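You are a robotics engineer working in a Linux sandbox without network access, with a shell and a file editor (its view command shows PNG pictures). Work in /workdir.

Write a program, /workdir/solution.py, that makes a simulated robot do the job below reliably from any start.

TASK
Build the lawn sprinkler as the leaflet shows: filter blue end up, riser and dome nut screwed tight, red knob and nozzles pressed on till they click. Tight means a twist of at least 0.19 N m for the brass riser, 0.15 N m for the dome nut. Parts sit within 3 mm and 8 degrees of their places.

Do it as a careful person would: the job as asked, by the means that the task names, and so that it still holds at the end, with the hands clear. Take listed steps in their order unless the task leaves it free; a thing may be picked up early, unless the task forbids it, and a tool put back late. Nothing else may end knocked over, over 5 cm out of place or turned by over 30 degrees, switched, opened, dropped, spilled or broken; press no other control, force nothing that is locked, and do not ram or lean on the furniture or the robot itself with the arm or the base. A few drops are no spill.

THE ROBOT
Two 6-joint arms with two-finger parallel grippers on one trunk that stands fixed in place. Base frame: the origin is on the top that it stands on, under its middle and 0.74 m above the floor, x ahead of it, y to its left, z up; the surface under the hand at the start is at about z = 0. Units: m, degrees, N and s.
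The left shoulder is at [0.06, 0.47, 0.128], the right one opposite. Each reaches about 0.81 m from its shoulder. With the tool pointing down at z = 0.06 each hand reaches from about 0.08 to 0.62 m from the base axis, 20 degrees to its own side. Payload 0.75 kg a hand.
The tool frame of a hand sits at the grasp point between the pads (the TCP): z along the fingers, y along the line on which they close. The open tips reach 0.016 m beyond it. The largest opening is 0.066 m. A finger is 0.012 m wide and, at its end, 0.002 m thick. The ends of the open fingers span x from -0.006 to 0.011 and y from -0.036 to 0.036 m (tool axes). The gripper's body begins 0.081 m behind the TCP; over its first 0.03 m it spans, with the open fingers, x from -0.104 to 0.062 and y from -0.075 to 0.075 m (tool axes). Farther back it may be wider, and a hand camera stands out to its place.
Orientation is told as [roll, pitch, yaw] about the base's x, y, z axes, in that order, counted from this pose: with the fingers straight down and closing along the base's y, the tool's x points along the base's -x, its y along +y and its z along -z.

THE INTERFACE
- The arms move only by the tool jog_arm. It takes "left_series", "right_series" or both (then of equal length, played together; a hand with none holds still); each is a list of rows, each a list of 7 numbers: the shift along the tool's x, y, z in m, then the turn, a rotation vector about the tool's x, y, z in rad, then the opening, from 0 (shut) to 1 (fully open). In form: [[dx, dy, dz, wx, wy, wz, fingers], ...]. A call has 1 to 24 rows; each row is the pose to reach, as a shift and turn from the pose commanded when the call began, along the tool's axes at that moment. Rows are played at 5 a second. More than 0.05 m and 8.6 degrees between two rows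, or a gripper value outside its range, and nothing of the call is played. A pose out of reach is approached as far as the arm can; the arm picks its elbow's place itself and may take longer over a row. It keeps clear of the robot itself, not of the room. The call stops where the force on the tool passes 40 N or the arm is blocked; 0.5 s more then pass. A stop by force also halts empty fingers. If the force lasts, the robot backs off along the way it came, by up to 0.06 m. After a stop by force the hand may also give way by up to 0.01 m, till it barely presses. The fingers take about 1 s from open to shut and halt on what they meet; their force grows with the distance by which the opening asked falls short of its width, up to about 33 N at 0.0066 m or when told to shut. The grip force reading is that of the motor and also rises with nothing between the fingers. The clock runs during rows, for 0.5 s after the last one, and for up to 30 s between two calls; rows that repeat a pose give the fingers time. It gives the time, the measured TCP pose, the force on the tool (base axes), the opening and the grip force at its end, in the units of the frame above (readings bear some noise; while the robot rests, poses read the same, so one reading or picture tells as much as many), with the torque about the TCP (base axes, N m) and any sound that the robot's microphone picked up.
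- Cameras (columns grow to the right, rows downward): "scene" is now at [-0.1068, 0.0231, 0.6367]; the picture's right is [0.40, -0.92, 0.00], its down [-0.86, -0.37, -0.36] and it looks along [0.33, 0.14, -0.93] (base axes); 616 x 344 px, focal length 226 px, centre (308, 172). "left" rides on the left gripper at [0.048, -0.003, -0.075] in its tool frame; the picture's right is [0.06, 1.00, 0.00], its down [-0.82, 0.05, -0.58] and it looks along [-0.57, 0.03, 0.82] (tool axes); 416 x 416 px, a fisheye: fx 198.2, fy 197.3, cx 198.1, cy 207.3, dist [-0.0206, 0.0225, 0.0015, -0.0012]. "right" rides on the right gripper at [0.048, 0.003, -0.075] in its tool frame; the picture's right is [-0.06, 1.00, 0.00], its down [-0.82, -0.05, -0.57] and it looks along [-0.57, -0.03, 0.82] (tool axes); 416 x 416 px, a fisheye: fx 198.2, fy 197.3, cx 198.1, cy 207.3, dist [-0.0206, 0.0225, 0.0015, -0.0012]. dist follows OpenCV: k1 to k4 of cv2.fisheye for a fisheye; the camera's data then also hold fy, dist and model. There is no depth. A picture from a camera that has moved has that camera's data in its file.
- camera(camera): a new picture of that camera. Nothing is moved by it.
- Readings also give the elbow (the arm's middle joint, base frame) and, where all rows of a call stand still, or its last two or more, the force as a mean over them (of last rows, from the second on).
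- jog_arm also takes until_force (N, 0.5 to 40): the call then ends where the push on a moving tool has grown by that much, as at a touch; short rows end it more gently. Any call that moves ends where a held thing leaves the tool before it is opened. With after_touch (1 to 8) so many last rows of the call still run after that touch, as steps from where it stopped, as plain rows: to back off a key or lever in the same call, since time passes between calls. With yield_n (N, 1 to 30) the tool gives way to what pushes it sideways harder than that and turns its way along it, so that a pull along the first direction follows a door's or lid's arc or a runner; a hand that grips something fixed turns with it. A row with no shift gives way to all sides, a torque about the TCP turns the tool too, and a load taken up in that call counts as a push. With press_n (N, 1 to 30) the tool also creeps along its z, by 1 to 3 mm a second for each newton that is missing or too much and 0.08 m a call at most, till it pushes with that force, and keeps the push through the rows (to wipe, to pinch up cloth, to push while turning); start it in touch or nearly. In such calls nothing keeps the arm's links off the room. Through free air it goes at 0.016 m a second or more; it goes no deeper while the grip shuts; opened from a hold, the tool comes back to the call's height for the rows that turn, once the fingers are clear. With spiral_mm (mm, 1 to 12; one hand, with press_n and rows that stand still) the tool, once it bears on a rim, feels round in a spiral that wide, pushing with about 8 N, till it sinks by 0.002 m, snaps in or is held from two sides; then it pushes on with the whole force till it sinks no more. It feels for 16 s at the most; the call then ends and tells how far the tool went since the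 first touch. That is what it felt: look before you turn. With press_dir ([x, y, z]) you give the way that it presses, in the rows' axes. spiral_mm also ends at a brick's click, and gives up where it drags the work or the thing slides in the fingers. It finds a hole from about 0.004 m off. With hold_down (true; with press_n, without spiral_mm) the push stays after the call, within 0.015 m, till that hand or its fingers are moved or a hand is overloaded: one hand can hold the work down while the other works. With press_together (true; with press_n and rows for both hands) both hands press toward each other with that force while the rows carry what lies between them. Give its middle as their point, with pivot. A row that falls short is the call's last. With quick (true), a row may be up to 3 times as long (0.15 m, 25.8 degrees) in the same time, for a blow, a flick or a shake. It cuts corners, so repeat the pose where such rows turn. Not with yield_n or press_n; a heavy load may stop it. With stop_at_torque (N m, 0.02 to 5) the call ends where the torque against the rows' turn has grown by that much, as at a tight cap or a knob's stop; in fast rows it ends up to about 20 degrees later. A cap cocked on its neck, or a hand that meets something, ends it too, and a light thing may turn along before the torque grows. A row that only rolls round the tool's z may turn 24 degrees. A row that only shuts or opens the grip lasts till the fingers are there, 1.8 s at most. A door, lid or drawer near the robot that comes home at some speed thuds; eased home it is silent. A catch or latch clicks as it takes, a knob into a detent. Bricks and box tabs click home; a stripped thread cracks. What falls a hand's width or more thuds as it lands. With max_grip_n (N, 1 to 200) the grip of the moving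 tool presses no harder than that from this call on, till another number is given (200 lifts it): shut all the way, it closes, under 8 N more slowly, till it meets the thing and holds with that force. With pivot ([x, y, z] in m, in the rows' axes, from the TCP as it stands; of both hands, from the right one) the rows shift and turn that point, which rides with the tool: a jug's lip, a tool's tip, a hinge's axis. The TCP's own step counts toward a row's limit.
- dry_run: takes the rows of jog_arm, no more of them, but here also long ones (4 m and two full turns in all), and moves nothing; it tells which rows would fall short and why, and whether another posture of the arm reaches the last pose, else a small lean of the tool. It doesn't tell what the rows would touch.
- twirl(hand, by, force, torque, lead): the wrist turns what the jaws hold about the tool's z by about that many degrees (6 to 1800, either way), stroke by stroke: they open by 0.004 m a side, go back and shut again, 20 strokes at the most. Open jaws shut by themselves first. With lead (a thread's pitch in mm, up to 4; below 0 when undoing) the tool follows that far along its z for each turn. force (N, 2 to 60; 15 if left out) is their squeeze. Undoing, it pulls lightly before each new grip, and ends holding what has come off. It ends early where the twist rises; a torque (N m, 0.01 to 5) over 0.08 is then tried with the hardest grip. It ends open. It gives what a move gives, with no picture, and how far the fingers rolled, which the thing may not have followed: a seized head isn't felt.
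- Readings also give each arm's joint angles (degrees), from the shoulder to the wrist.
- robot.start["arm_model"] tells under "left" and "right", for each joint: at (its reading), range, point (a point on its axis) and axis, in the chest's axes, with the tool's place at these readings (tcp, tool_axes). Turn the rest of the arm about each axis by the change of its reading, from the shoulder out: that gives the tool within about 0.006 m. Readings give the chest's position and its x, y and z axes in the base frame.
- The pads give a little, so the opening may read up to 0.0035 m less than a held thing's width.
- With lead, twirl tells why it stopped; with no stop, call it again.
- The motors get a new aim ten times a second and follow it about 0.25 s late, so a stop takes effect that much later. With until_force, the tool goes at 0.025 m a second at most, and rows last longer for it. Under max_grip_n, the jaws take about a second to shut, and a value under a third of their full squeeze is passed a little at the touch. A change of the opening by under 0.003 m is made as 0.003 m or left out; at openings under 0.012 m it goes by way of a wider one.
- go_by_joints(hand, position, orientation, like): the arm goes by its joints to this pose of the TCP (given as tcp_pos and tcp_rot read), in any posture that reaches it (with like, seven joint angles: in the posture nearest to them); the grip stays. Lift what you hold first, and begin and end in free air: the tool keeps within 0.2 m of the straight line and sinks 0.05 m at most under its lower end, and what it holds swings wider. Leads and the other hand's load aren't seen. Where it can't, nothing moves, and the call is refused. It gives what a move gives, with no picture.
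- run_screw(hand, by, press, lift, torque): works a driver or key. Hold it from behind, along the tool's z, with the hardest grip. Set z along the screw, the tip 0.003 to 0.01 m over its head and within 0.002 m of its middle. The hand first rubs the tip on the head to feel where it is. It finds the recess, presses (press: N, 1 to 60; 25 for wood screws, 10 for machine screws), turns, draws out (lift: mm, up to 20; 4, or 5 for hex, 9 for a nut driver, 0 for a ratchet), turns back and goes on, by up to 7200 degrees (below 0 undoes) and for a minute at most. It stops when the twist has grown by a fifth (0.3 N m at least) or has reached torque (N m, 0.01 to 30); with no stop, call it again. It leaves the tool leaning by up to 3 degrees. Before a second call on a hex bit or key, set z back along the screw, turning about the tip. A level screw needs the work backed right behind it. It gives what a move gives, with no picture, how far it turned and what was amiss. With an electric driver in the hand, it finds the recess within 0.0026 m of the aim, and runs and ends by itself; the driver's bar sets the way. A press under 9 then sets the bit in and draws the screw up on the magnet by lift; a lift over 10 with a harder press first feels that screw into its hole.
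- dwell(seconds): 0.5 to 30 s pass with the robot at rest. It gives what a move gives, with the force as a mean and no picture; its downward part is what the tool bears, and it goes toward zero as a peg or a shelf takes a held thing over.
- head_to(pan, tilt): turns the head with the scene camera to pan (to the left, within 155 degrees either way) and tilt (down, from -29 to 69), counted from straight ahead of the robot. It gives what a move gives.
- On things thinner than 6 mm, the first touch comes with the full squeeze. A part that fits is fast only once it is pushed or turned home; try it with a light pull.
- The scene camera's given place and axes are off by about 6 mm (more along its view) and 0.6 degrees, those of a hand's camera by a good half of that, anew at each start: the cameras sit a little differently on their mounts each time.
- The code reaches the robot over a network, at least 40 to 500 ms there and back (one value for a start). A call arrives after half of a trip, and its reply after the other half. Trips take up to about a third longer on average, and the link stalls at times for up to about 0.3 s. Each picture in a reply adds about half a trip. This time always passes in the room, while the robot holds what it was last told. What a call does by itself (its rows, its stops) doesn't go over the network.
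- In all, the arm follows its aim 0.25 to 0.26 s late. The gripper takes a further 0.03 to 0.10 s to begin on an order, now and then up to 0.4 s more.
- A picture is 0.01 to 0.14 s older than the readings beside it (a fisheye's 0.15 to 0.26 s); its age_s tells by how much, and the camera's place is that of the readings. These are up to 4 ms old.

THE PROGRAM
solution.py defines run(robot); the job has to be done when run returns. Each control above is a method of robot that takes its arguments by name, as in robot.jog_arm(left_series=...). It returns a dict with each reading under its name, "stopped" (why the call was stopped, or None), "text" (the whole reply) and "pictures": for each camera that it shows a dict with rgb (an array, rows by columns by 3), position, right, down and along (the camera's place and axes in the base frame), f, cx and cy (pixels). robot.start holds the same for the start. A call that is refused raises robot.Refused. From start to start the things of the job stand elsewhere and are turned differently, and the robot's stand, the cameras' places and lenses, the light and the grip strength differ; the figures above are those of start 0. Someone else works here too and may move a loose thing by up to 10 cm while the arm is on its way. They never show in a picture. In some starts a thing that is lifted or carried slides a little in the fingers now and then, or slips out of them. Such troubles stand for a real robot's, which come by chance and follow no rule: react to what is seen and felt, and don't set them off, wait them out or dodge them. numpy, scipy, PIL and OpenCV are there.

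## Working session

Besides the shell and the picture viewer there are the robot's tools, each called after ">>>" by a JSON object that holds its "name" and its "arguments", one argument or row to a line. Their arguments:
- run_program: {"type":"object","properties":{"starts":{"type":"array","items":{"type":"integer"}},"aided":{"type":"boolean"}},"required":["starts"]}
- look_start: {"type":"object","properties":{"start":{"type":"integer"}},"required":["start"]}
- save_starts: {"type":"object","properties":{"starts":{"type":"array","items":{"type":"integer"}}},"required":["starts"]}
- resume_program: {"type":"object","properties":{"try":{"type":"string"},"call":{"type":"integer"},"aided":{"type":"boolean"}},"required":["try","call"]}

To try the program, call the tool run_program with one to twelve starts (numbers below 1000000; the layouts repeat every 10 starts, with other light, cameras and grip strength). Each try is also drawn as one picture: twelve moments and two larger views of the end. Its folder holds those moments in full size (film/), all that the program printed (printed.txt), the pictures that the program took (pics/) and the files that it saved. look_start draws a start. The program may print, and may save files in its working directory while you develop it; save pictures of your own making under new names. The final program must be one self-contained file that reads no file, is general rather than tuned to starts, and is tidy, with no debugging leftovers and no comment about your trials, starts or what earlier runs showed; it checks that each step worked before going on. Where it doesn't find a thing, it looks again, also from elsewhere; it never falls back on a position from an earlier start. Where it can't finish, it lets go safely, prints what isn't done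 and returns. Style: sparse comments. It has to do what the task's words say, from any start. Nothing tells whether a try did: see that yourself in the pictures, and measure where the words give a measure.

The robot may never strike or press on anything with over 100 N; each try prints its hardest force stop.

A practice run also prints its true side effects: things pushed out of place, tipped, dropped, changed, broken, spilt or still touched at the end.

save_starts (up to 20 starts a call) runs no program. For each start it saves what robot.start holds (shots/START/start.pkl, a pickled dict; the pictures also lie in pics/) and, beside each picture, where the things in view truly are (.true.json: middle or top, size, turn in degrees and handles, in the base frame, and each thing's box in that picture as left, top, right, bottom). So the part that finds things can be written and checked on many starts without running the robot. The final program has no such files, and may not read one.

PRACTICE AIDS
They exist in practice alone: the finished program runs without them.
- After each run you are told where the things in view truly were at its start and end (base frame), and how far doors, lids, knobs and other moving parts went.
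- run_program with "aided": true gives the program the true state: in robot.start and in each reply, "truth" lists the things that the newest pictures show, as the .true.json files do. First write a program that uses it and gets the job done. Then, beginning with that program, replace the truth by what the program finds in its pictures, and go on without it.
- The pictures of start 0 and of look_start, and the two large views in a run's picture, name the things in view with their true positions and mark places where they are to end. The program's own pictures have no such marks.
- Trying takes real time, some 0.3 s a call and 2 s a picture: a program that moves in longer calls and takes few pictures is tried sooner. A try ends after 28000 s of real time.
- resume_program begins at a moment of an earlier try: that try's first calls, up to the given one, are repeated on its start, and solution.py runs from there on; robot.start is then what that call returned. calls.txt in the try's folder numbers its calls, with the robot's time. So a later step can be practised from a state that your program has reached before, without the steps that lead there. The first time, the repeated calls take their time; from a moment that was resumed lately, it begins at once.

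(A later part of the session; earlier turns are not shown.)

```bash
cd /workdir/dev; cat arm.py room.py
```

```text
# ---------------------------------------------------------------- moving an arm

JAW = 0.066
STIFFNESS = np.array([1.25, 4.4, 4.0, 0.5, 1.7, 0.18])  # N m for each degree that a joint trails


class Trouble(Exception):
    """Something went wrong that a new attempt may mend."""


class Halt(Trouble):
    """A move ended before its last row."""


class Link:
    """The robot, its latest readings and the clicks heard so far."""

    def __init__(self, robot):
        self.robot, self.reading, self.clicks = robot, robot.start, 0

    def call(self, name, **arguments):
        try:
            self.reading = getattr(self.robot, name)(**arguments)
        except self.robot.Refused as refusal:
            raise Trouble(f'{name} was refused: {refusal}') from None
        heard = self.reading['text'].partition('heard')[2].partition('\n')[0]
        self.clicks += 'click' in heard or 'snap' in heard
        return self.reading

    def picture(self, camera):
        return View(self.robot.camera(camera=camera)['pictures'][camera])


class Arm:
    """Postures and poses are the true ones, but for `read`, `goal` and `aim`, which are the motors'."""

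    def __init__(self, link, hand):
        side = 1 if hand == 'left' else -1
        self.link, self.hand = link, hand
        self.stated = Chain([0.06, 0.47 * side, 0.128], -side)
        self.chain, self.offset = self.stated, np.zeros(6)
        self.mount = inv(self.stated.fk(self.read)) @ View(link.reading['pictures'][hand]).pose
        self.opening, self.load, self.grasp, self.held = 1.0, None, None, None
        self.aim = self.slack = None

    @property
    def read(self):
        """The joint readings, sharpened by those of the tool's pose."""
        q = read_joints(self.link.reading, self.hand)
        weight = np.repeat([15.0, 1.0], 3)
        J = self.stated.jacobian(q) * weight[:, None]
        miss = difference(read_pose(self.link.reading, self.hand), self.stated.fk(q)) * weight
        return q + np.degrees(np.linalg.solve(J.T @ J + np.eye(6), J.T @ miss))

    @property
    def q(self):
        return self.read + self.offset

    @property
    def pose(self):
        return self.chain.fk(self.q)

    @property
    def end(self):
        """Where the lower end of the held thing is."""
        return apply(self.pose, self.grasp[:3, 3])

    @property
    def gap(self):
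        return self.link.reading[self.hand + '_finger_gap']

    @property
    def empty(self):
        return self.gap < 4 * MM

    @property
    def force(self):
        return np.array(self.link.reading[self.hand + '_wrist_force'])

    @property
    def torque(self):
        """What the last joint exerts, clockwise as seen from behind the hand."""
        return -float(np.dot(self.link.reading[self.hand + '_moment'], read_pose(self.link.reading, self.hand)[:3, 2]))

    def lag(self, q):
        """How far each joint trails its aim for its weight, and how far either way for its friction."""
        points, axes, T = self.stated.joints(q)
        elbow, wrist, tip = ((np.cross(p - points, -Z) * axes).sum(1) for p in (points[2], points[4], T[:3, 3]))
        sag = [0, -1.1 * elbow[1] - 1.3 * wrist[1] - 0.7 * tip[1], 0.05 - 1.9 * wrist[2] - 0.3 * tip[2],
               -2.7 * tip[3], -1.8 * tip[4], 0]
        drag = [0.22, 0.15 + 1.15 * abs(wrist[1]), 0.18 + 0.9 * abs(wrist[2]), 0.15, 0.1 + 1.1 * abs(tip[4]), 0.3]
        return np.array(sag), np.array(drag)

    def sync(self):
        """Makes the commanded pose known, at the start and after a stop."""
        self.slack = np.zeros(6)
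        self.aim = self.read + self.lag(self.read)[0]
        T = self.stated.fk(self.aim)
        self.link.call('go_by_joints', hand=self.hand, position=T[:3, 3].tolist(),
                       orientation=Rot.from_matrix(T[:3, :3] @ DOWN).as_euler('xyz', degrees=True).tolist(),
                       like=np.insert(self.aim, 2, 0).tolist())

    def rows(self, aims):
        D = inv(self.stated.fk(self.aim)) @ self.stated.fk(aims)
        rows = np.column_stack([D[:, :3, 3], rotvec(D[:, :3, :3]), np.full(len(D), self.opening)])
        return {self.hand + '_series': rows.tolist()}

    def play(self, aims, **options):
        for k in range(0, len(aims), 24):
            part = np.array(aims[k:k + 24])
            reply = self.link.call('jog_arm', **self.rows(part), **options)
            self.aim = part[-1]
            if reply['stopped'] or 'as far as the arm can' in reply['text']:
                self.sync()
                raise Halt(f'the {self.hand} arm was held up: {reply["stopped"] or "out of reach"}')

    def drive(self, postures, push=np.zeros(3), rest=2):
        """Goes through postures, a row each; `push` is a force to exert at the end."""
        aims, last = [], self.read
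        for goal in np.array(postures) - self.offset:
            sag, drag = self.lag(goal)
            self.slack = np.clip(self.slack + 4 * (goal - last), -drag, drag)
            aims.append(goal + sag + self.slack)
            last = goal
        aims[-1] = aims[-1] + self.chain.jacobian(postures[-1])[:3].T @ push / STIFFNESS
        aims = [self.aim] + aims
        d = difference(self.stated.fk(aims[1:]), self.stated.fk(aims[:-1]))
        counts = np.linalg.norm(d.reshape(-1, 2, 3), axis=2) // [0.046, 0.14] + 1
        self.play([aim for a, b, n in zip(aims, aims[1:], counts.max(1).astype(int)) for aim in np.linspace(a, b, n + 1)[1:]]
                  + aims[-1:] * rest)

    def nudge(self, shift):
        """A small shift with no turn commanded, which the motors follow best."""
        drag = 0.8 * self.lag(self.read)[1]
        gain = np.degrees(np.linalg.inv(self.stated.jacobian(self.aim))[:, :3])
        effect = np.radians(self.chain.jacobian(self.q)[:3])
        slack, step = np.clip(self.slack, -drag, drag), shift
        for _ in range(40):
            moved = slack + gain @ step - np.clip(slack + gain @ step, -drag, drag)
            step = step + 0.7 * (shift - effect @ moved)
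        aims = self.stated.ik(shifted(self.stated.fk(self.aim), np.array([step, step])))
        if leeway(aims).min() < -3:
            raise Trouble(f'the {self.hand} arm cannot reach')
        self.slack = np.clip(slack + aims[-1] - self.aim, -drag, drag)
        self.play(aims)

    def follow(self, path, pace=0.04):
        """Follows a densely sampled path, by at most `pace` a row, easing in and out."""
        T = self.chain.fk(path)
        d = difference(T[1:], T[:-1])
        effort = np.maximum.reduce([np.linalg.norm(d[:, :3], axis=1) / pace, np.linalg.norm(d[:, 3:], axis=1) / 0.12,
                                    np.abs(np.diff(path, axis=0)).max(1) / 10])
        run = np.r_[0, np.cumsum(effort + 1e-9)]
        steps = np.cumsum(np.r_[0.6, np.ones(int(run[-1])), 0.4]) if run[-1] > 0.6 else np.ones(1)
        self.drive(np.column_stack([np.interp(steps / steps[-1] * run[-1], run, v) for v in path.T]))

    def line(self, start, end, count=12):
        d = difference(end, start) * np.linspace(0, 1, count)[:, None]
        return self.chain.ik(frame(start[:3, 3] + d[:, :3], Rot.from_rotvec(d[:, 3:]).as_matrix() @ start[:3, :3]))

    def glide(self, pose, pace=0.012):
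        path = self.line(self.pose, pose)
        if leeway(path).min() < -2.5:
            raise Trouble(f'the {self.hand} arm cannot reach')
        self.follow(path, pace)

    def centre(self, point, tip, axes=(1, 1, 0)):
        """Shifts along the given axes till the point `tip` of the tool is at `point`."""
        for _ in range(5):
            miss = (point - apply(self.pose, tip)) * axes
            self.link.robot.note(tag='creep', miss=miss, strain=-1)
            if np.linalg.norm(miss / [0.6, 0.6, 1.2]) < MM:
                return
            self.nudge(0.7 * miss)

    def feel(self, force):
        """Bears down on a rim and feels round for the hole."""
        down = self.stated.jacobian(self.read)[:3] @ np.linalg.solve(self.chain.jacobian(self.q), np.r_[-Z, 0, 0, 0])
        self.link.call('jog_arm', **self.rows([self.aim] * 3), press_n=force, spiral_mm=3,
                       press_dir=(unit(down) @ self.stated.fk(self.aim)[:3, :3]).tolist())
        self.sync()

    def close_in(self, pose, tip, way=-Z, patience=3 * MM):
        """Creeps along `way` till the point `tip` of the tool is where `pose` has it, or till it is held up.

        Returns the distance that is left."""
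        def miss():
            return apply(pose, tip) - apply(self.pose, tip)

        strain, whole, idle = 0.0, miss() @ way, self.force
        while miss() @ way > 0.4 * MM and strain < (patience if np.linalg.norm(self.force - idle) < 16 else MM):
            before = miss()
            left = before @ way
            stride = min(left + 0.2 * MM, np.clip(min(left / 4, (whole - left) / 3), 1.2 * MM, 3 * MM))
            self.nudge((0.6 if strain < MM else 0.2) * (before - left * way) + stride * way)
            short = stride - (left - miss() @ way)
            strain = strain + min(short, stride) if short > stride / 2 else max(0.0, 0.7 * strain + short)
            self.link.robot.note(tag='creep', miss=miss(), strain=strain)
        return miss() @ way

    def push(self, force):
        self.drive([self.q], -force * Z, 3)

    def roll(self, degrees, pace, rest=0, **options):
        """Turns the hand about its own axis, clockwise as seen from behind."""
        steps = np.linspace(0, degrees, int(abs(degrees) / pace) + 2)[1:]
        aims = self.aim + np.r_[steps, [degrees] * rest][:, None] * self.chain.sense * np.eye(6)[5]
        for part in np.array_split(aims, int(abs(degrees) / 150) + 1):
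            self.play(part, **options)

    def grip(self, gap, **options):
        self.opening = float(np.clip(gap / JAW, 0, 1))
        self.play([self.aim] * 2, **options)

    def look(self):
        """A picture from the hand, with the camera where it truly is."""
        view = self.link.picture(self.hand)
        view.pose = self.pose @ self.mount
        view.clutter = [(fingers(self.gap), inv(self.mount))]
        view.hide(fingers(self.gap), self.pose)
        if self.load:
            self.load.pose = self.pose @ self.grasp
        return view


# ---------------------------------------------------------------- keeping clear

# Balls (x, y, z, radius) that fill a finger, the hand, the upper arm and the forearm.
FINGER = np.array([(-0.5, 1.5, 12.5, 3), (5.5, 1.5, 12.5, 3), (-2.5, 4, 4, 4), (7, 4, 4, 4), (-6, 8, -8, 6),
                   (8, 8, -8, 6), (-10, 13, -25, 11), (11, 13, -25, 11), (-15, 17, -48, 17), (15, 17, -48, 17),
                   (-12, 14, -70, 16), (12, 14, -70, 16)]) * MM
HAND = np.array([(x, y, -95, 20) for x in (-14, 14) for y in (-58, -29, 0, 29, 58)]
                + [(48, 0, -81, 18), (-50, 0, -112, 25), (-82, 0, -108, 30), (0, 0, -128, 39), (0, 0, -165, 36),
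                   (0, 0, -200, 39)]) * MM
UPPER = np.array([(0, 0, 80, 30), (0, 0, 130, 24), (0, 0, 170, 24), (0, 0, 210, 24), (5, 0, 250, 28),
                  (20, 0, 295, 38), (60, 0, 300, 38)]) * MM
FORE = np.array([(0, 0, z, r + 3) for z, r in ((45, 32), (90, 22), (130, 22), (170, 26), (210, 30), (255, 32))]) * MM
# Upright cylinders (x, y, radius, top): the mast's foot and the arms' bases.
BASES = np.array([(0, 0, 0.055, 0.05)] + [(x, y, r, top) for y in (-0.47, 0.47) for x, r, top in (
    (0.06, 0.113, 0.085), (0.06, 0.06, 0.17), (-0.06, 0.09, 0.055))])


class Thing:
    def __init__(self, kind, pose, base=None):
        self.kind, self.pose, self.base = kind, pose, base
        self.handled = self.fitted = False

    @property
    def middle(self):
        return apply(self.pose, self.kind.middle)

    @property
    def upright(self):
        return bool(self.pose[2, 2] > 0.9)

    def part_of(self, other):
        return self is other or (self.base is not None and self.base.part_of(other))

    def posts(self):
        """Upright cylinders that cover it."""
        bulk, c = self.kind.bulk, abs(self.pose[2, 2])
        p, s = apply(self.pose, bulk[:, :3]), np.sqrt(max(0.0, 1 - c * c))
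        return np.column_stack([p[:, :2], np.hypot(bulk[:, 3], bulk[:, 4] * s), p[:, 2] + bulk[:, 4] * c + bulk[:, 3] * s])


def body(arm, Q, gap, loaded=True):
    """Centres of the arm's balls for each posture, and their radii; the upper arm's come last."""
    jaw = FINGER + [0, gap / 2, 0, 0]
    hand = [jaw, jaw * [1, -1, 1, 1], HAND]
    if loaded and arm.load:
        bulk = arm.load.kind.bulk
        hand.append(np.column_stack([apply(arm.grasp, bulk[:, :3]), np.hypot(bulk[:, 3], bulk[:, 4])]))
    points, R = arm.chain.links(np.atleast_2d(Q))
    groups = [(np.vstack(hand) + [0, 0, TOOL, 0], 5), (FORE, 2), (UPPER, 1)]
    return (np.concatenate([points[j][:, None] + b[:, :3] @ np.swapaxes(R[j], 1, 2) for b, j in groups], 1),
            np.concatenate([b[:, 3] for b, _ in groups]))


def corner(a, b):
    return np.hypot(np.maximum(a, 0), np.maximum(b, 0)) + np.minimum(np.maximum(a, b), 0)


def from_posts(P, posts):
    across = np.hypot(P[..., :1] - posts[:, 0], P[..., 1:2] - posts[:, 1]) - posts[:, 2]
    return corner(across, P[..., 2:] - posts[:, 3]).min(-1)


def from_balls(P, centres, radii):
    return (np.linalg.norm(P[..., None, :] - centres, axis=-1) - radii).min(-1)


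class Room:
    def __init__(self, arms):
        self.arms, self.things, self.leaflet, self.posts = arms, [], None, BASES
        self.random = np.random.default_rng(0)

    def move(self, thing, pose):
        """Notes a new pose of a thing and of all that it carries."""
        for other in self.things:
            if other.base is thing:
                self.move(other, pose @ inv(thing.pose) @ other.pose)
        thing.pose = pose

    @contextmanager
    def as_if_built(self):
        """Counts the space that the finished sprinkler will fill as taken."""
        x, y = self.things[0].pose[:2, 3]
        self.posts = np.vstack([BASES, (x, y, 0.076, 0.155), (x, y, 0.016, 0.165)])
        try:
            yield
        finally:
            self.posts = BASES

    def ground(self, P):
        """Height of the table, or of the foot's cone, under points."""
        r = np.linalg.norm(P[..., :2] - self.things[0].pose[:2, 3], axis=-1)
        return np.interp(r, [0.021, 0.085, 0.0851], [0.024, 0.0062, 0])

    def slope(self, thing, pose):
        """The turn of the ground under a loose thing."""
        out = (apply(pose, thing.kind.middle) - self.things[0].pose[:3, 3]) * [1, 1, 0]
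        on_cone = thing.handled and not thing.base and np.linalg.norm(out) < 0.085
        return turn(np.cross(Z, out), 15.5 * on_cone)

    def distance(self, P, without=()):
        """From points to the nearest thing on the table, the leaflet or the robot's stand."""
        d = np.minimum.reduce([from_posts(P, self.posts), np.hypot(P[..., 0] + 0.28 * P[..., 2], P[..., 1]) - 0.03,
                               self.from_leaflet(P), np.maximum(0.76 - np.abs(P[..., 1]), P[..., 2] - 0.25)])
        for thing in self.things:
            if thing not in without and all(thing is not arm.load for arm in self.arms):
                posts = thing.posts()
                low, high = (posts[:, :2] - posts[:, 2:3]).min(0), (posts[:, :2] + posts[:, 2:3]).max(0)
                near = np.all((P > np.r_[low - 0.09, -1]) & (P < np.r_[high, posts[:, 3].max()] + 0.09), -1)
                d[near] = np.minimum(d[near], from_posts(P[near], posts))
        return d

    def from_leaflet(self, P):
        if self.leaflet is None:
            return np.ones(P.shape[:-1])
        p = apply(inv(self.leaflet), P)
        faces = [(p[..., ::2] - a) @ unit([b[1] - a[1], a[0] - b[0]]) for a, b in zip(EASEL, EASEL[1:])]
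        return corner(np.maximum.reduce(faces + [p[..., 2] - EASEL[1, 1]]), np.abs(p[..., 1]) - EASEL_HALF) - 0.0025

    def clearance(self, arm, Q, gap=None, handling=None):
        """The least room that is left around the arm in each posture.

        With `handling`, that thing is no obstacle, nor is the other arm, which will make way."""
        P, r = body(arm, Q, max(arm.opening * JAW, arm.gap) if gap is None else gap, not handling)
        n = len(UPPER)
        above = P[..., 2] - self.ground(P)
        d = np.minimum(self.distance(P, [handling]), above + 0.003 + 5 * np.minimum(above - r, 0))
        d[:, -n:] = self.from_leaflet(P[:, -n:])
        if not handling:
            other = self.arms[arm is self.arms[0]]
            centres, radii = body(other, other.q, JAW)
            d = np.minimum(d, from_balls(P, centres[0], radii + 0.02))
        hand = slice(0, -n - len(FORE))
        d[:, hand] = np.minimum(d[:, hand], from_balls(P[:, hand], P[:, None, -n:], r[-n:] + 0.005))
        return (d - r).min(1)

    def route(self, arm, goal, margin=0.025):
        """A clear path to a posture, as low and as short as may be."""
        if leeway(goal) < -2.5:
            raise Trouble(f'the {arm.hand} arm cannot reach')
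        start = arm.q
        ends = self.clearance(arm, [start, goal])

        def raised(q, t):
            return q + t * np.r_[0, min(q[1], -15) - q[1], 65 - q[2], 0, 0, 0]

        def tried(corners, margin):
            path = np.vstack([np.linspace(a, b, int(np.abs(b - a).max() / 2.5) + 2)
                              for a, b in zip(corners, corners[1:])])
            tips = arm.chain.fk(path)[:, :3, 3]
            needed = np.minimum.reduce([np.full(len(path), margin)] + [
                room - 0.003 + 0.15 * np.linalg.norm(tips - tip, axis=1) for room, tip in zip(ends, tips[[0, -1]])])
            for part in (slice(2, None, 5), slice(None)):
                if len(path[part]) and (self.clearance(arm, path[part]) < needed[part]).any():
                    return None
            return path

        plans = [[start, goal]] + [[start, raised(start, t), raised(goal, t), goal] for t in (0.08, 0.16, 0.3, 0.5, 0.75, 1)]
        for k in range(400):
            noise = self.random.normal(size=(2, 6)) * [1, 1, 1, 2, 2, 3] * (2 + k / 15)
            plans.append([start] + [np.clip(raised(q, self.random.uniform()) + e, *LIMITS.T)
                                    for q, e in zip((start, goal), noise)] + [goal])
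        for corners in plans:
            path = tried(corners, margin)
            if path is not None:
                return path
        raise Trouble(f'no clear way for the {arm.hand} arm')

    def go(self, arm, goal, margin=0.025):
        arm.follow(self.route(arm, goal, margin))

    def viewpoints(self, arm, point, span, lean, floor, offset=-0.15):
        """Clear postures in which the hand's camera sees a point, with the hand at least `floor` up."""
        n, rng = 3000, self.random
        R = (Rot.from_rotvec(heading(rng.uniform(0, 360, n)).T * rng.uniform(0, lean, (n, 1))).as_matrix()
             @ about('z', rng.uniform(0, 360, n)) @ DOWN)
        ahead = unit(rng.normal([offset, 0, 1], [0.06, 0.08, 0], (n, 3))) * rng.uniform(*span, (n, 1))
        Q = arm.chain.ik(frame(point - (R @ (arm.mount[:3, 3] + ahead)[..., None])[..., 0], R))
        Q = Q[(leeway(Q) > 4) & (np.abs(Q[:, 3]) < 80)][:250]
        if not len(Q):
            return Q
        return Q[(self.clearance(arm, Q, JAW) > 0.4 * floor) & (body(arm, Q, JAW)[0][..., 2].min(1) > floor)]

    def hand_over(self, arm):
        """Gets the other arm out of this one's way."""
        self.park(self.arms[arm is self.arms[0]])

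    def park(self, arm):
        """Lifts an arm out of the other's way and out of the scene camera's view."""
        postures = np.array([[waist, -25, 75, 0, 100, 0] for waist in (-25, -45, 0)], float)
        goal = postures[np.argmax(np.minimum(self.clearance(arm, postures), 0.05))]
        if np.abs(arm.q - goal).max() > 8:
            self.go(arm, goal)
```

```bash
cd /workdir/dev; cat gauge.py scout.py
```

```text
# ---------------------------------------------------------------- calibration

class Gauge:
    """Learns an arm's joint offsets, its camera's mount and its base's place from pictures of the foot."""

    PRIOR = np.r_[1, 1, 1, 3.5, 2, 2, [0.006] * 3, [0.007] * 3, 0.004, 0.004, 0.001, 0.1, 0.1, 30]
    FLOOR = np.diag(np.repeat([0.2 * MM, 0.0015], 3) ** 2)

    def __init__(self, arm, foot):
        self.arm, self.foot, self.nominal = arm, foot, arm.mount
        self.x, self.covariance = np.zeros(18), np.diag(self.PRIOR ** 2)
        self.origin, self.feet, self.tips = foot.pose, [], []

    def model(self, x):
        return (Chain(self.arm.stated.shoulder + x[12:15], self.arm.stated.sense), self.nominal @ twist(x[6:12]),
                self.origin @ place_of(x[15:]))

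    def predict(self, x, readings):
        chain, mount, foot = self.model(x)
        return inv(chain.fk(readings + x[:6]) @ mount) @ foot

    def sighting(self, view, found):
        covariance = np.linalg.inv(found.information + np.eye(6)) + self.FLOOR
        return inv(view.pose) @ found.pose, np.linalg.cholesky(np.linalg.inv(covariance)).T

    def add(self, view):
        arm, axes = self.arm, view.pose[:3, :3]
        bare = copy(view)
        bare.clutter = []
        found = fit([bare], fingers(arm.gap), arm.pose, (6, 6, 6, 1, 1, 1), axes,
                    reaches=(5, 3, 2) if self.tips else (24, 14, 8, 4, 2, 2))
        if found.quality > 0.5:
            self.tips.append(self.sighting(view, found))
        found = sight_foot(view, self.foot.pose, axes)
        if found:
            moved = np.linalg.norm(found.pose[:2, 3] - self.foot.pose[:2, 3]) > (0.015 if len(self.feet) > 2 else 0.05)
            if moved or not self.feet:
                self.feet, self.x[15:] = [], 0
                self.origin = place_of([*found.pose[:2, 3], bearing(found.pose[:3, 0])])
            self.feet.append((arm.read, *self.sighting(view, found)))
        self.solve()

    def residuals(self, u):
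        x, out = u * self.PRIOR, [u]
        if self.feet:
            readings, seen, weight = map(np.array, zip(*self.feet))
            out.append((weight @ difference(self.predict(x, readings), seen)[..., None]).ravel())
        if self.tips:
            seen, weight = map(np.array, zip(*self.tips))
            out.append((weight @ difference(inv(self.model(x)[1]), seen)[..., None]).ravel())
        return np.concatenate(out)

    def solve(self):
        while True:
            solution = least_squares(self.residuals, self.x / self.PRIOR, loss='soft_l1', f_scale=2.0)
            misfits = np.linalg.norm(solution.fun[18:].reshape(-1, 6), axis=1)
            if misfits.max(initial=0) < 10:
                break
            worst = misfits.argmax()
            self.feet.pop(worst) if worst < len(self.feet) else self.tips.pop(worst - len(self.feet))
        self.x, self.misfit = solution.x * self.PRIOR, np.sqrt(np.mean(solution.fun ** 2))
        self.covariance = np.linalg.inv(solution.jac.T @ solution.jac) * np.outer(self.PRIOR, self.PRIOR)
        self.arm.chain, self.arm.mount, self.foot.pose = self.model(self.x)
        self.arm.offset = self.x[:6]

    def run(self, room):
        """Takes pictures of the foot till the arm is known. Returns where this arm sees the foot."""
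        for k in range(30):
            if len(self.feet) >= 10 and len(self.tips) >= 4:
                return self.foot.pose
            self.arm.opening = (1, 0.6)[k % 2]
            with suppress(Trouble):
                room.go(self.arm, self.next_view(room))
                self.add(self.arm.look())
        raise Trouble(f'the {self.arm.hand} camera did not see the foot well enough')

    def next_view(self, room):
        """The clear posture whose picture will tell the most."""
        arm = self.arm
        Q = room.viewpoints(arm, self.foot.middle, (0.17, 0.34), 1.0, 0.125 if len(self.feet) < 2 else 0.075, -0.2)
        if not len(Q):
            raise Trouble(f'the {arm.hand} hand has no view of the foot')
        readings, steps = Q - arm.offset, self.PRIOR * 1e-4
        seen = self.predict(self.x, readings)
        J = np.stack([difference(self.predict(self.x + d, readings), seen) for d in np.diag(steps)], -1) / steps
        J /= (np.linalg.norm(seen[:, :3, 3], axis=1)[:, None] * np.repeat([0.002, 0.015], 3))[..., None]
        gain = np.linalg.slogdet(np.eye(6) + J @ self.covariance @ np.swapaxes(J, 1, 2))[1]
        return Q[np.argmax(gain - np.abs(Q - arm.q).max(1) / 300)]


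def reconcile(arms, feet):
    """Turns each arm about its waist till both see the foot in one place, and returns that place."""
    def turned(swings):
        return [frame(a.chain.shoulder) @ frame(R=about('z', s)) @ frame(-a.chain.shoulder) @ foot
                for a, s, foot in zip(arms, swings, feet)]

    def residuals(swings):
        return np.r_[swings, difference(*turned(swings))[[0, 1, 5]] / [0.002, 0.002, 0.012]]

    solution = least_squares(residuals, np.zeros(2))
    if np.linalg.norm(solution.fun) > 6:
        return feet[-1]
    feet = turned(solution.x)
    middle = (feet[0][:3, 3] + feet[1][:3, 3]) / 2
    for arm, swing, foot in zip(arms, solution.x, feet):
        arm.offset = arm.offset + np.eye(6)[0] * swing * arm.chain.sense
        arm.chain = Chain(arm.chain.shoulder + middle - foot[:3, 3], arm.chain.sense)
    return frame(middle, feet[0][:3, :3])


def sight_foot(view, near, axes):
    """The foot's free pose in one picture, from a rough guess."""
    for _, pose in scan([view], FOOT, near[:3, 3], 0.16, count=2):
        for guess in (frame(pose[:3, 3], near[:3, :3]), pose):
            found = fit([view], FOOT.solids, guess, (25, 25, 25, 6, 6, 8), axes, reaches=(12, 8, 5, 3, 2, 2))
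            if found.quality > 0.6 and min(showing(view, FOOT.solids, found.pose, c) for c in (GREEN, ORANGE)) > 0.55:
                return found
    return None


# ---------------------------------------------------------------- knowing where things are

TABLE_MIDDLE = np.array([0.25, 0, 0])


class Scout:
    def __init__(self, link, room):
        self.link, self.room, self.leaflet_score = link, room, 0.25

    def panorama(self, pans=(80, -80, 0)):
        views = []
        for pan in pans:
            self.link.call('head_to', pan=pan, tilt=66)
            views.append(self.link.picture('scene'))
        return views

    def overview(self, arm):
        """Pictures of the table from high up."""
        views = []
        for waist, wrist, roll in ((-20, 95, 0), (25, 80, 0), (70, 80, 0), (70, 100, 100)):
            self.room.go(arm, np.array([waist, -5, 75, 0, wrist, roll], float))
            views.append(arm.look())
        return views

    def peer(self, point, before=None, steepness=0.85):
        """A close, slanting picture of a point, from another side than the picture `before`."""
        for lean, far in ((0.7, 0.21), (1.2, 0.33)):
            for arm in sorted(self.room.arms, key=lambda a: np.linalg.norm(a.chain.shoulder - point)):
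                self.room.hand_over(arm)
                Q = self.room.viewpoints(arm, point, (0.17, far), lean, 0.07)
                if len(Q):
                    eyes = (arm.chain.fk(Q) @ arm.mount)[:, :3, 3]
                    sight, slant = point + np.linspace(0.3, 1, 8)[:, None, None] * (eyes - point), unit(eyes - point)
                    merit = (20 * np.minimum(self.room.distance(sight).min(0), 0.02)
                             - 2 * np.abs(slant[:, 2] - steepness) - np.abs(Q - arm.q).max(1) / 600)
                    if before:
                        merit += np.minimum(np.linalg.norm(slant - unit(before.pose[:3, 3] - point), axis=1), 0.7)
                    arm.opening = 0.0 if arm.load else 1.0
                    self.room.go(arm, Q[merit.argmax()])
                    return arm.look()
        raise Trouble('no view of the place')

    def singling_out(self, things, view):
        """The picture with the other things marked: they may hide these or look like them."""
        view = copy(view)
        view.free, view.clutter = view.free.copy(), list(view.clutter)
        for other in self.room.things:
            if other not in things:
                view.clutter.append((other.kind.solids, inv(view.pose) @ other.pose))
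                if other.kind is FOOT or other.kind.colours[0] == things[0].kind.colours[0]:
                    view.hide(other.kind.solids, other.pose, GREEN if things[0].handled else None)
        return view

    def spot(self, thing, views, centre, radius):
        """The thing as close pictures show it near a point, or None."""
        views, best, chosen = [self.singling_out([thing], view) for view in views], 0, None
        ground = self.room.ground if thing.handled else None
        for kind in thing.kind.proper.guises if thing.handled else [thing.kind]:
            guesses = scan(views, kind, centre, radius, count=2, ground=ground)[:4]
            guesses += [(score, pose @ flip) for score, pose in guesses for flip in kind.flips]
            if kind is FOOT:
                guesses += [(score, frame(pose[:3, 3], thing.pose[:3, :3])) for score, pose in guesses]
            for score, pose in guesses:
                under, slope = apply(pose, kind.middle) * [1, 1, 0], self.room.slope(thing, pose)
                if ground:
                    pose = frame(under + ground(under) * Z, slope) @ shifted(pose, -under)
                found = fit(views, kind.solids, pose, (5, 5, 0.5, 0.01, 0.01, 15), slope, kind.middle)
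                self.link.robot.note(tag='spot', kind=kind.name, score=score, quality=found.quality, count=found.count, pose=found.pose)
                if score > kind.faint and found.quality > 0.5 and found.count > 12 and score * found.quality ** 2 > best:
                    best, chosen = score * found.quality ** 2, Thing(kind, found.pose)
        return chosen

    def refresh(self, thing, view):
        """Measures a thing that should be where it was. Tells whether it is."""
        kind, view = thing.kind, self.singling_out([thing], view)
        for reaches in ((4, 3, 2, 2), (12, 8, 5, 3, 2, 2)):
            found = fit([view], kind.solids, thing.pose, (6, 6, 0.5, 0.01, 0.01, 12), self.room.slope(thing, thing.pose),
                        kind.middle, reaches)
            shown = showing(view, kind.solids, found.pose, kind.colours[0])
            self.link.robot.note(tag='refresh', kind=kind.name, shown=shown, quality=found.quality, count=found.count, pose=found.pose, was=thing.pose)
            if found.quality > 0.7 - 0.025 * len(reaches) and shown > 0.35:
                self.room.move(thing, found.pose)
                return True
        return False

    def leads(self, thing, views):
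        views = [self.singling_out([thing], view) for view in views]
        found = [f for view in views for f in scan([view], thing.kind, TABLE_MIDDLE, 0.68, self.reachable)]
        return [apply(pose, thing.kind.middle) for _, pose in sorted(found, key=lambda f: -f[0])]

    def reachable(self, points):
        reach = np.min([np.linalg.norm((points - arm.chain.shoulder)[:, :2], axis=1) for arm in self.room.arms], 0)
        return (reach > 0.11) & (reach < 0.74) & (points[:, 0] > -0.2)

    def search(self, thing, leads, tries):
        """Looks closely at one lead after another."""
        seen = []
        for point in leads:
            if len(seen) < tries and all(np.linalg.norm(point - p) > 0.06 for p in seen):
                seen.append(point)
                with suppress(Trouble):
                    view = self.peer(point)
                    found = self.spot(thing, [view], point, 0.04) or self.spot(thing, [view], point, 0.14)
                    found = found and self.spot(thing, [view, self.peer(found.middle, view)], found.middle, 0.04)
                    if found:
                        thing.kind = found.kind
                        self.room.move(thing, found.pose)
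                        return True
        return False

    def locate(self, thing):
        """Finds a thing: where it was last, then wherever wider pictures suggest, then all over the table."""
        if thing.base:
            self.search(thing.base, [thing.base.middle], 1)
        near = None if thing.pose is None else thing.middle * [1, 1, 0] + 0.012 * Z
        if near is not None and self.search(thing, [near], 1):
            return
        for arm in self.room.arms:
            self.room.park(arm)
        views = self.panorama()
        if self.search(thing, self.leads(thing, views), 3):
            return
        for arm in self.room.arms:
            views = self.overview(arm)
            self.room.park(arm)
            if self.search(thing, self.leads(thing, views), 3):
                return
        grid = np.array([(x, y, 0.01) for x in np.arange(0, 0.7, 0.16) for y in np.arange(-0.48, 0.5, 0.16)])
        grid = grid[self.reachable(grid)]
        if not self.search(thing, sorted(grid, key=lambda p: np.linalg.norm(p - (TABLE_MIDDLE if near is None else near))), 30):
            raise Trouble(f'the {thing.kind.name} was not found')

    def note_leaflet(self, views, foot):
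        for view in views:
            view = copy(view)
            view.free = view.free.copy()
            view.hide(FOOT.solids, foot.pose)
            score, pose = find_leaflet(view)
            if score > self.leaflet_score:
                self.leaflet_score, self.room.leaflet = score, pose

    def survey(self):
        """Finds the foot and the leaflet, calibrates both arms and finds all the parts."""
        room = self.room
        for arm in room.arms:
            arm.sync()
        views = [self.link.picture('scene')] + self.panorama((60, -60))
        foot = Thing(FOOT, self.rough_foot(views))
        room.things = [foot]
        self.note_leaflet(views, foot)
        for arm in room.arms:
            room.go(arm, np.array([arm.q[0], -10, 68, 0, 105, arm.q[5]]))
            room.park(arm)
        views = self.panorama()
        foot.pose = self.rough_foot(views)
        self.note_leaflet(views, foot)
        feet = []
        for arm in room.arms:
            self.note_leaflet(self.overview(arm), foot)
            room.park(arm)
        for arm in room.arms:
            gauge = Gauge(arm, foot)
            feet.append(gauge.run(room))
            debug(arm.hand, gauge.x[:6], round(gauge.misfit, 2), foot.pose[:2, 3] / MM, round(bearing(foot.pose[:3, 0]), 1))
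            room.park(arm)
        foot.pose = reconcile(room.arms, feet)
        self.leaflet_score = min(self.leaflet_score, 0.3)
        for arm in room.arms:
            views += self.overview(arm)
            room.park(arm)
        self.note_leaflet(views[-8:], foot)
        for kind in (ROTOR, RISER, KNOB, NUT, NOZZLE, NOZZLE, NOZZLE, FILTER, BOARD):
            thing = Thing(kind, None)
            if not self.search(thing, self.leads(thing, views), 4):
                self.locate(thing)
            room.things.append(thing)
        room.things += [Thing(BUSH, thing.pose @ frame(post * MM), thing) for post in POSTS]

    def rough_foot(self, views):
        found = [f for view in views for f in scan([view], FOOT, TABLE_MIDDLE, 0.5, count=2)]
        if not found:
            raise Trouble('the foot was not found')
        return max(found, key=lambda f: f[0])[1]
```

```bash
cd /workdir/dev; cat hands.py
```

```text
# ---------------------------------------------------------------- picking up and setting down

BACK, LIFT, SPARE = frame(-0.045 * Z), 0.035 * Z, 0.015
HEADINGS = np.arange(0, 360, 30.0)
ASKEW = 14  # degrees that the hand can make up for
STOPOVER = 2.5  # what setting a thing down on the way costs, in the units of `strain`
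Grip = namedtuple('Grip', 'cost arm hold pitch azimuth')


def strain(arm, *poses):
    """How awkward it is for an arm to go through tool poses; infinite where it can't."""
    Q = arm.chain.ik(np.stack(poses))
    free, lean = leeway(Q).min(0), np.degrees(np.arccos(np.clip(-poses[0][..., 2, 2], -1, 1)))
    cost = 5 / (np.maximum(free, 0) + 2) + (lean / 45) ** 2 + (Q[0, ..., 3] / 100) ** 2
    return np.where((free > 2.5) & (lean < 68) & (np.abs(Q - Q[0]).max((0, -1)) < 35), cost, np.inf)


def visit(T):
    return T, T @ BACK, shifted(T, LIFT)


def carrying(arm, pose, axes):
    """The tool pose, turned nearly like `axes`, that puts the held thing's axis where `pose` has it."""
    axis, point = axes @ arm.grasp[:3, 2], arm.held.hold.height * Z
    R = turn(np.cross(axis, pose[:3, 2]), min(angle(axis, pose[:3, 2]), ASKEW)) @ axes
    return frame(apply(pose, point) - R @ apply(arm.grasp, point), R)


class Handler:
    def __init__(self, link, room, scout):
        self.link, self.room, self.scout, self.doubt, self.tried = link, room, scout, 0.0, []
        known = [t.middle[:2] for t in room.things] + [arm.chain.shoulder[:2] for arm in room.arms]
        self.table = ConvexHull(known).equations

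    def price(self, arm, thing, hold, poses):
        """Strain and crowding for each of many ways, given as the tool poses that they go through."""
        cost = strain(arm, *poses)
        ok = np.isfinite(cost)
        if ok.any():
            room = np.min([self.room.clearance(arm, arm.chain.ik(T[ok]), hold.width + SPARE, thing)
                           for T in poses[:2]], 0)
            cost[ok] += np.where(room > -0.003, 0.004 / np.clip(room, 0.003, 0.015) + np.maximum(3 - room / MM, 0), np.inf)
        return cost + hold.risk + self.doubt * self.room.random.uniform(size=cost.shape)

    def grips(self, thing, pose, hold, route=visit, weight=1):
        """The best grip on a thing at `pose` for each arm and pitch."""
        pitch, azimuth = np.meshgrid(hold.pitches, hold.azimuths, indexing='ij')
        found = {}
        for arm in self.room.arms:
            costs = self.price(arm, thing, hold, route(pose @ hold.tool(pitch, azimuth)))
            for p, row in zip(hold.pitches, costs):
                if np.isfinite(row.min()):
                    found[arm, p] = Grip(weight * row.min(), arm, hold, p, hold.azimuths[row.argmin()])
        return found

    def all_grips(self, thing, holds=None, shift=np.zeros(3)):
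        return [grip for hold in holds or thing.kind.holds
                for grip in self.grips(thing, shifted(thing.pose, shift), hold).values()]

    def effort(self, thing, shift=np.zeros(3)):
        return min([grip.cost for grip in self.all_grips(thing, shift=shift)] + [np.inf])

    def easiest(self, thing, *holds):
        grips = self.all_grips(thing, holds)
        if not grips:
            raise Trouble(f'no grip on the {thing.kind.name} was found')
        return min(grips, key=lambda grip: grip.cost)

    def free_spots(self, thing):
        line = np.arange(-0.6, 0.7, 0.035)
        spots = np.stack(np.meshgrid(line, line, [0.0]), -1).reshape(-1, 3)
        spots = spots[(spots[:, :2] @ self.table[:, :2].T + self.table[:, 2]).max(1) < -0.02]
        return spots[self.room.distance(spots, [thing]) > 0.025]

    def crowding(self, thing, poses, *ignored):
        """What it costs to leave a thing in each of many poses."""
        bulk = thing.kind.bulk
        P = (poses[..., None, :3, :3] @ bulk[:, :3, None])[..., 0] + poses[..., None, :3, 3]
        room = (self.room.distance(P * [1, 1, 0], [thing, *ignored]) - bulk[:, 3]).min(-1)
        cramp = sum(np.maximum(0.28 - np.linalg.norm(poses[..., :2, 3] - arm.chain.shoulder[:2], axis=-1), 0)
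                    for arm in self.room.arms)
        return np.where(room > 0.012, 0.02 / np.clip(room, 0.012, 0.04) - 0.5 + 15 * cramp, np.inf)

    def stopovers(self, thing, fittings):
        """Poses on the table; for each arm and pitch, the whole cost of getting the thing fitted by way of each."""
        kind = thing.kind
        places = frame(self.free_spots(thing)[:, None], about('z', HEADINGS))
        poses = np.stack([places @ rest for rest in kind.stops[:1 if thing.upright else None]])
        stop = self.crowding(thing, poses) + STOPOVER

        def taking(costs):
            return np.concatenate([np.repeat(costs[:1].min(-1, keepdims=True), len(HEADINGS), -1), costs[1:]])

        onward = np.full(poses.shape[:3], np.inf)
        for grip in sorted(fittings.values(), key=lambda grip: grip.cost)[:5]:
            T = places @ kind.final.tool(grip.pitch, kind.final.azimuths[0])
            onward[:1] = np.minimum(onward[:1], taking(self.price(grip.arm, thing, kind.final, visit(T[None]))) + grip.cost)
        costs = {(hold, arm, pitch): self.price(arm, thing, hold, visit(poses @ hold.level(pitch)))
                 for hold in kind.holds for arm in self.room.arms for pitch in hold.pitches}
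        for _ in range(2):
            for cost in costs.values():
                onward = np.minimum(onward, taking(cost) + (cost + stop + onward).min(initial=np.inf))
        return poses.reshape(-1, 4, 4), {key: (cost + stop + onward).ravel() for key, cost in costs.items()}

    def choose(self, thing, fittings):
        """The next grip on a thing; with a pose and tool axes if it is to be set down first."""
        picks = self.grips(thing, thing.pose, thing.kind.final) if thing.upright else {}
        ways = [(picks[k].cost + fittings[k].cost, picks[k], None, None) for k in picks.keys() & fittings.keys()]
        if min([way[0] for way in ways] + [np.inf]) > min(grip.cost for grip in fittings.values()) + STOPOVER + 1.5:
            poses, costs = self.stopovers(thing, fittings)
            for grip in self.all_grips(thing):
                cost = grip.cost + costs[grip.hold, grip.arm, grip.pitch] + np.linalg.norm(poses[:, :3, 3] - thing.middle, axis=1)
                if np.isfinite(cost).any():
                    pose = poses[cost.argmin()]
                    ways.append((cost.min(), grip, pose, (pose @ grip.hold.level(grip.pitch))[:3, :3]))
        if not ways:
            raise Trouble(f'no grip on the {thing.kind.name} was found')
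        return min(ways, key=lambda way: way[0])[1:]

    def fetch(self, thing, fittings):
        """Gets a thing into a hand in one of the grips in which it can be fitted, and returns that grip."""
        for _ in range(5):
            self.draw_near(thing)
            grip, pose, axes = self.choose(thing, fittings)
            self.pick(thing, grip)
            if pose is None:
                return fittings[grip.arm, grip.pitch]
            self.set_down(grip.arm, pose, axes)
        raise Trouble(f'the {thing.kind.name} was not brought within reach')

    def rakings(self, thing, rotor):
        """Ways to sweep a thing into reach with a spoke of the rotor: the grip, and the tool's first and last pose."""
        hold, posts = ROTOR.holds[0], thing.posts()
        pitch, azimuth = np.meshgrid(hold.pitches, hold.azimuths, indexing='ij')
        tools = hold.tool(pitch, azimuth)
        picks = {arm: self.price(arm, rotor, hold, visit(rotor.pose @ tools)) for arm in self.room.arms}
        for way, length in product(range(0, 360, 15), (0.05, 0.07, 0.09)):
            stroke = length * heading(way)
            after = self.effort(thing, stroke) + self.crowding(thing, shifted(thing.pose, stroke)[None])[0] + 10 * length
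            behind = (((thing.middle - posts[:, :3]) @ heading(way)) + posts[:, 2]).max() + 0.0035
            if after == np.inf:
                continue
            for side, spoke, reach in product((80, -80), (0, 120, 240), (0.05, 0.061)):
                hub = thing.middle * [1, 1, 0] - reach * heading(way + side) - behind * heading(way) + 0.002 * Z
                ends = frame([hub - 0.008 * heading(way), hub + stroke], turn(Z, way + side + spoke))
                first, last = ends[:, None, None] @ tools
                for arm, pick in picks.items():
                    cost = (pick + self.price(arm, rotor, hold, (first, last, shifted(first, LIFT), shifted(last, LIFT)))
                            + after + 100 * reach + self.crowding(rotor, ends, thing).sum())
                    k = np.unravel_index(cost.argmin(), cost.shape)
                    if cost[k] < np.inf:
                        yield Grip(cost[k], arm, hold, pitch[k], azimuth[k]), first[k], last[k]

    def draw_near(self, thing):
        """Rakes in a thing that no hand can get at, as long as the rotor is still loose."""
        rotor = next(t for t in self.room.things if t.kind is ROTOR)
        if thing is rotor or thing.base or rotor.base or self.effort(thing) < np.inf:
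            return
        for grip, first, last in sorted(self.rakings(thing, rotor), key=lambda way: way[0].cost)[:1]:
            debug('rake', (last - first)[:2, 3] / MM)
            arm, thing.handled = grip.arm, True
            self.pick(rotor, grip)
            self.room.go(arm, arm.chain.ik(shifted(first, LIFT)))
            arm.glide(shifted(first, 0.009 * Z), 0.008)
            arm.close_in(first, grip.hold.pinch)
            arm.glide(last, 0.003)
            thing.pose = shifted(thing.pose, (last - first)[:3, 3])
            arm.glide(shifted(last, LIFT), 0.008)
            self.put_away(arm)
            self.scout.locate(thing)

    def take(self, thing, grip):
        """Shuts a hand on a thing."""
        arm, hold, tool = grip.arm, grip.hold, grip.hold.tool(grip.pitch, grip.azimuth)
        debug('take', thing.kind.name, arm.hand[0], int(grip.pitch), round(grip.cost, 1))
        self.tried.append(thing)
        self.room.hand_over(arm)
        arm.opening = (hold.width + SPARE) / JAW
        self.room.go(arm, arm.chain.ik(thing.pose @ tool @ BACK))
        planned = thing.pose @ tool
        if not self.scout.refresh(thing, arm.look()):
            raise Trouble(f'the {thing.kind.name} is not where it was')
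        T = thing.pose @ tool
        if np.linalg.norm(difference(T, planned) / np.repeat([0.006, 0.15], 3)) > 1:
            if self.price(arm, thing, hold, visit(T[None]))[0] == np.inf:
                raise Trouble(f'the {thing.kind.name} has moved')
            arm.glide(T @ BACK)
        arm.glide(T @ frame(-0.018 * Z))
        self.link.robot.note(tag='pregrasp', kind=thing.kind.name, pose=thing.pose)
        if not self.scout.refresh(thing, arm.look()):
            arm.glide(T @ BACK)
            raise Trouble(f'the {thing.kind.name} is not where it was')
        T = thing.pose @ tool
        arm.glide(T @ frame(-0.005 * Z))
        left = arm.close_in(T, hold.pinch, T[:3, 2], 4.5 * MM)
        if left > 2.5 * MM:
            arm.glide(T @ BACK)
            raise Trouble(f'the fingers met something beside the {thing.kind.name}')
        if left > 0.4 * MM:
            arm.push(0)
        arm.grasp = shifted(inv(tool), (apply(inv(arm.pose) @ T, hold.pinch) - hold.pinch) * [1, 0, 1])
        arm.grip(0, max_grip_n=thing.kind.squeeze)
        arm.load, arm.held = thing, grip
        self.check_grip(arm)

    def check_grip(self, arm, corners=0.0):
        if not -7 * MM < arm.gap - arm.held.hold.width < 3 * MM + corners:
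            raise Trouble(f'the {arm.load.kind.name} is not in the fingers')

    def pick(self, thing, grip):
        self.take(thing, grip)
        thing.base, thing.handled = None, True
        grip.arm.glide(shifted(grip.arm.pose, LIFT), 0.008)
        self.check_grip(grip.arm)

    def measure_load(self, arm, view):
        """Finds how the held thing sits in the fingers."""
        self.check_grip(arm)
        thing, tool = arm.load, arm.pose
        view, pivot = self.scout.singling_out([thing], view), arm.held.hold.height * Z
        across, along, tilt = thing.kind.slip
        found = fit([view], thing.kind.solids, tool @ arm.grasp, (across, 0.4, along, 0.7, tilt, 3), tool[:3, :3], pivot, (9, 6, 3, 2, 2))
        near = fit([view], thing.kind.solids, tool @ arm.grasp, (1, 0.4, 0.8, 0.7, 1.5, 3), tool[:3, :3], pivot, (4, 3, 2, 2))
        self.link.robot.note(tag='inhand', kind=thing.kind.name, was=arm.grasp, wide=inv(tool) @ found.pose, near=inv(tool) @ near.pose, quality=(found.quality, near.quality), count=found.count, tool=tool)
        slip = difference(found.pose @ frame(pivot), near.pose @ frame(pivot)) / np.repeat([0.002, 0.08], 3)
        if np.linalg.norm(slip) < 1 or near.quality > found.quality:
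            found = near
        if found.quality < 0.3:
            raise Trouble(f'the {thing.kind.name} is not seen in the fingers')
        arm.grasp = inv(tool) @ found.pose

    def let_go(self, arm):
        thing, arm.load = arm.load, None
        if not thing.fitted:
            self.room.move(thing, arm.pose @ arm.grasp)
        arm.grip(max(arm.gap, arm.held.hold.width) + SPARE - 0.003)

    def withdraw(self, arm):
        """Gets a hand out of close quarters, letting go of what it should not carry off."""
        if arm.load and (arm.load.base or arm.load.kind is FOOT or arm.empty):
            self.let_go(arm)
        if arm.pose[2, 3] < 0.21:
            with suppress(Trouble):
                arm.glide(shifted(arm.pose, LIFT) if arm.load else arm.pose @ BACK, 0.008)

    def put_away(self, arm):
        """Sets down what a hand holds, somewhere near."""
        thing, grip = arm.load, arm.held
        thing.pose = arm.pose @ arm.grasp
        places = frame(self.free_spots(thing)[:, None], about('z', HEADINGS)).reshape(-1, 4, 4)
        poses = np.vstack([places @ rest for rest in thing.kind.stops])
        tools = poses @ grip.hold.level(grip.pitch)
        cost = (self.price(arm, thing, grip.hold, visit(tools)) + self.crowding(thing, poses)
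                + 3 * np.linalg.norm(poses[:, :3, 3] - thing.middle, axis=1) - poses[:, 2, 2])
        if cost.min() == np.inf:
            raise Trouble(f'there is no place for the {thing.kind.name}')
        self.set_down(arm, poses[cost.argmin()], tools[cost.argmin(), :3, :3])

    def set_down(self, arm, pose, axes):
        thing = arm.load
        debug('set', (pose[:2, 3] * 100).round(), 'up' * bool(pose[2, 2] > 0.9))
        self.room.go(arm, arm.chain.ik(shifted(carrying(arm, pose, axes), LIFT)))
        with suppress(Trouble):
            self.measure_load(arm, arm.look())
        if arm.empty:
            raise Trouble(f'the {thing.kind.name} has slipped out')
        T = carrying(arm, pose, axes)
        balls, radii = body(arm, arm.chain.ik(T), arm.gap, False)
        T = shifted(T, max(0, (radii - balls[0, :, 2]).max()) * Z)
        with suppress(Halt):
            arm.glide(shifted(T, 0.009 * Z))
        with suppress(Halt):
            arm.close_in(shifted(T, -2 * MM * Z), arm.held.hold.pinch, patience=3.5 * MM)
        self.let_go(arm)
        thing.pose = frame(pose[:3, 3] + (thing.pose[:3, 3] - pose[:3, 3]) * [1, 1, 0],
                           align(thing.pose[:3, 2], pose[:3, 2]) @ thing.pose[:3, :3] if thing.upright else pose[:3, :3])
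        if thing.upright:
            thing.kind = thing.kind.proper
        arm.glide(arm.pose @ BACK, 0.008)
```

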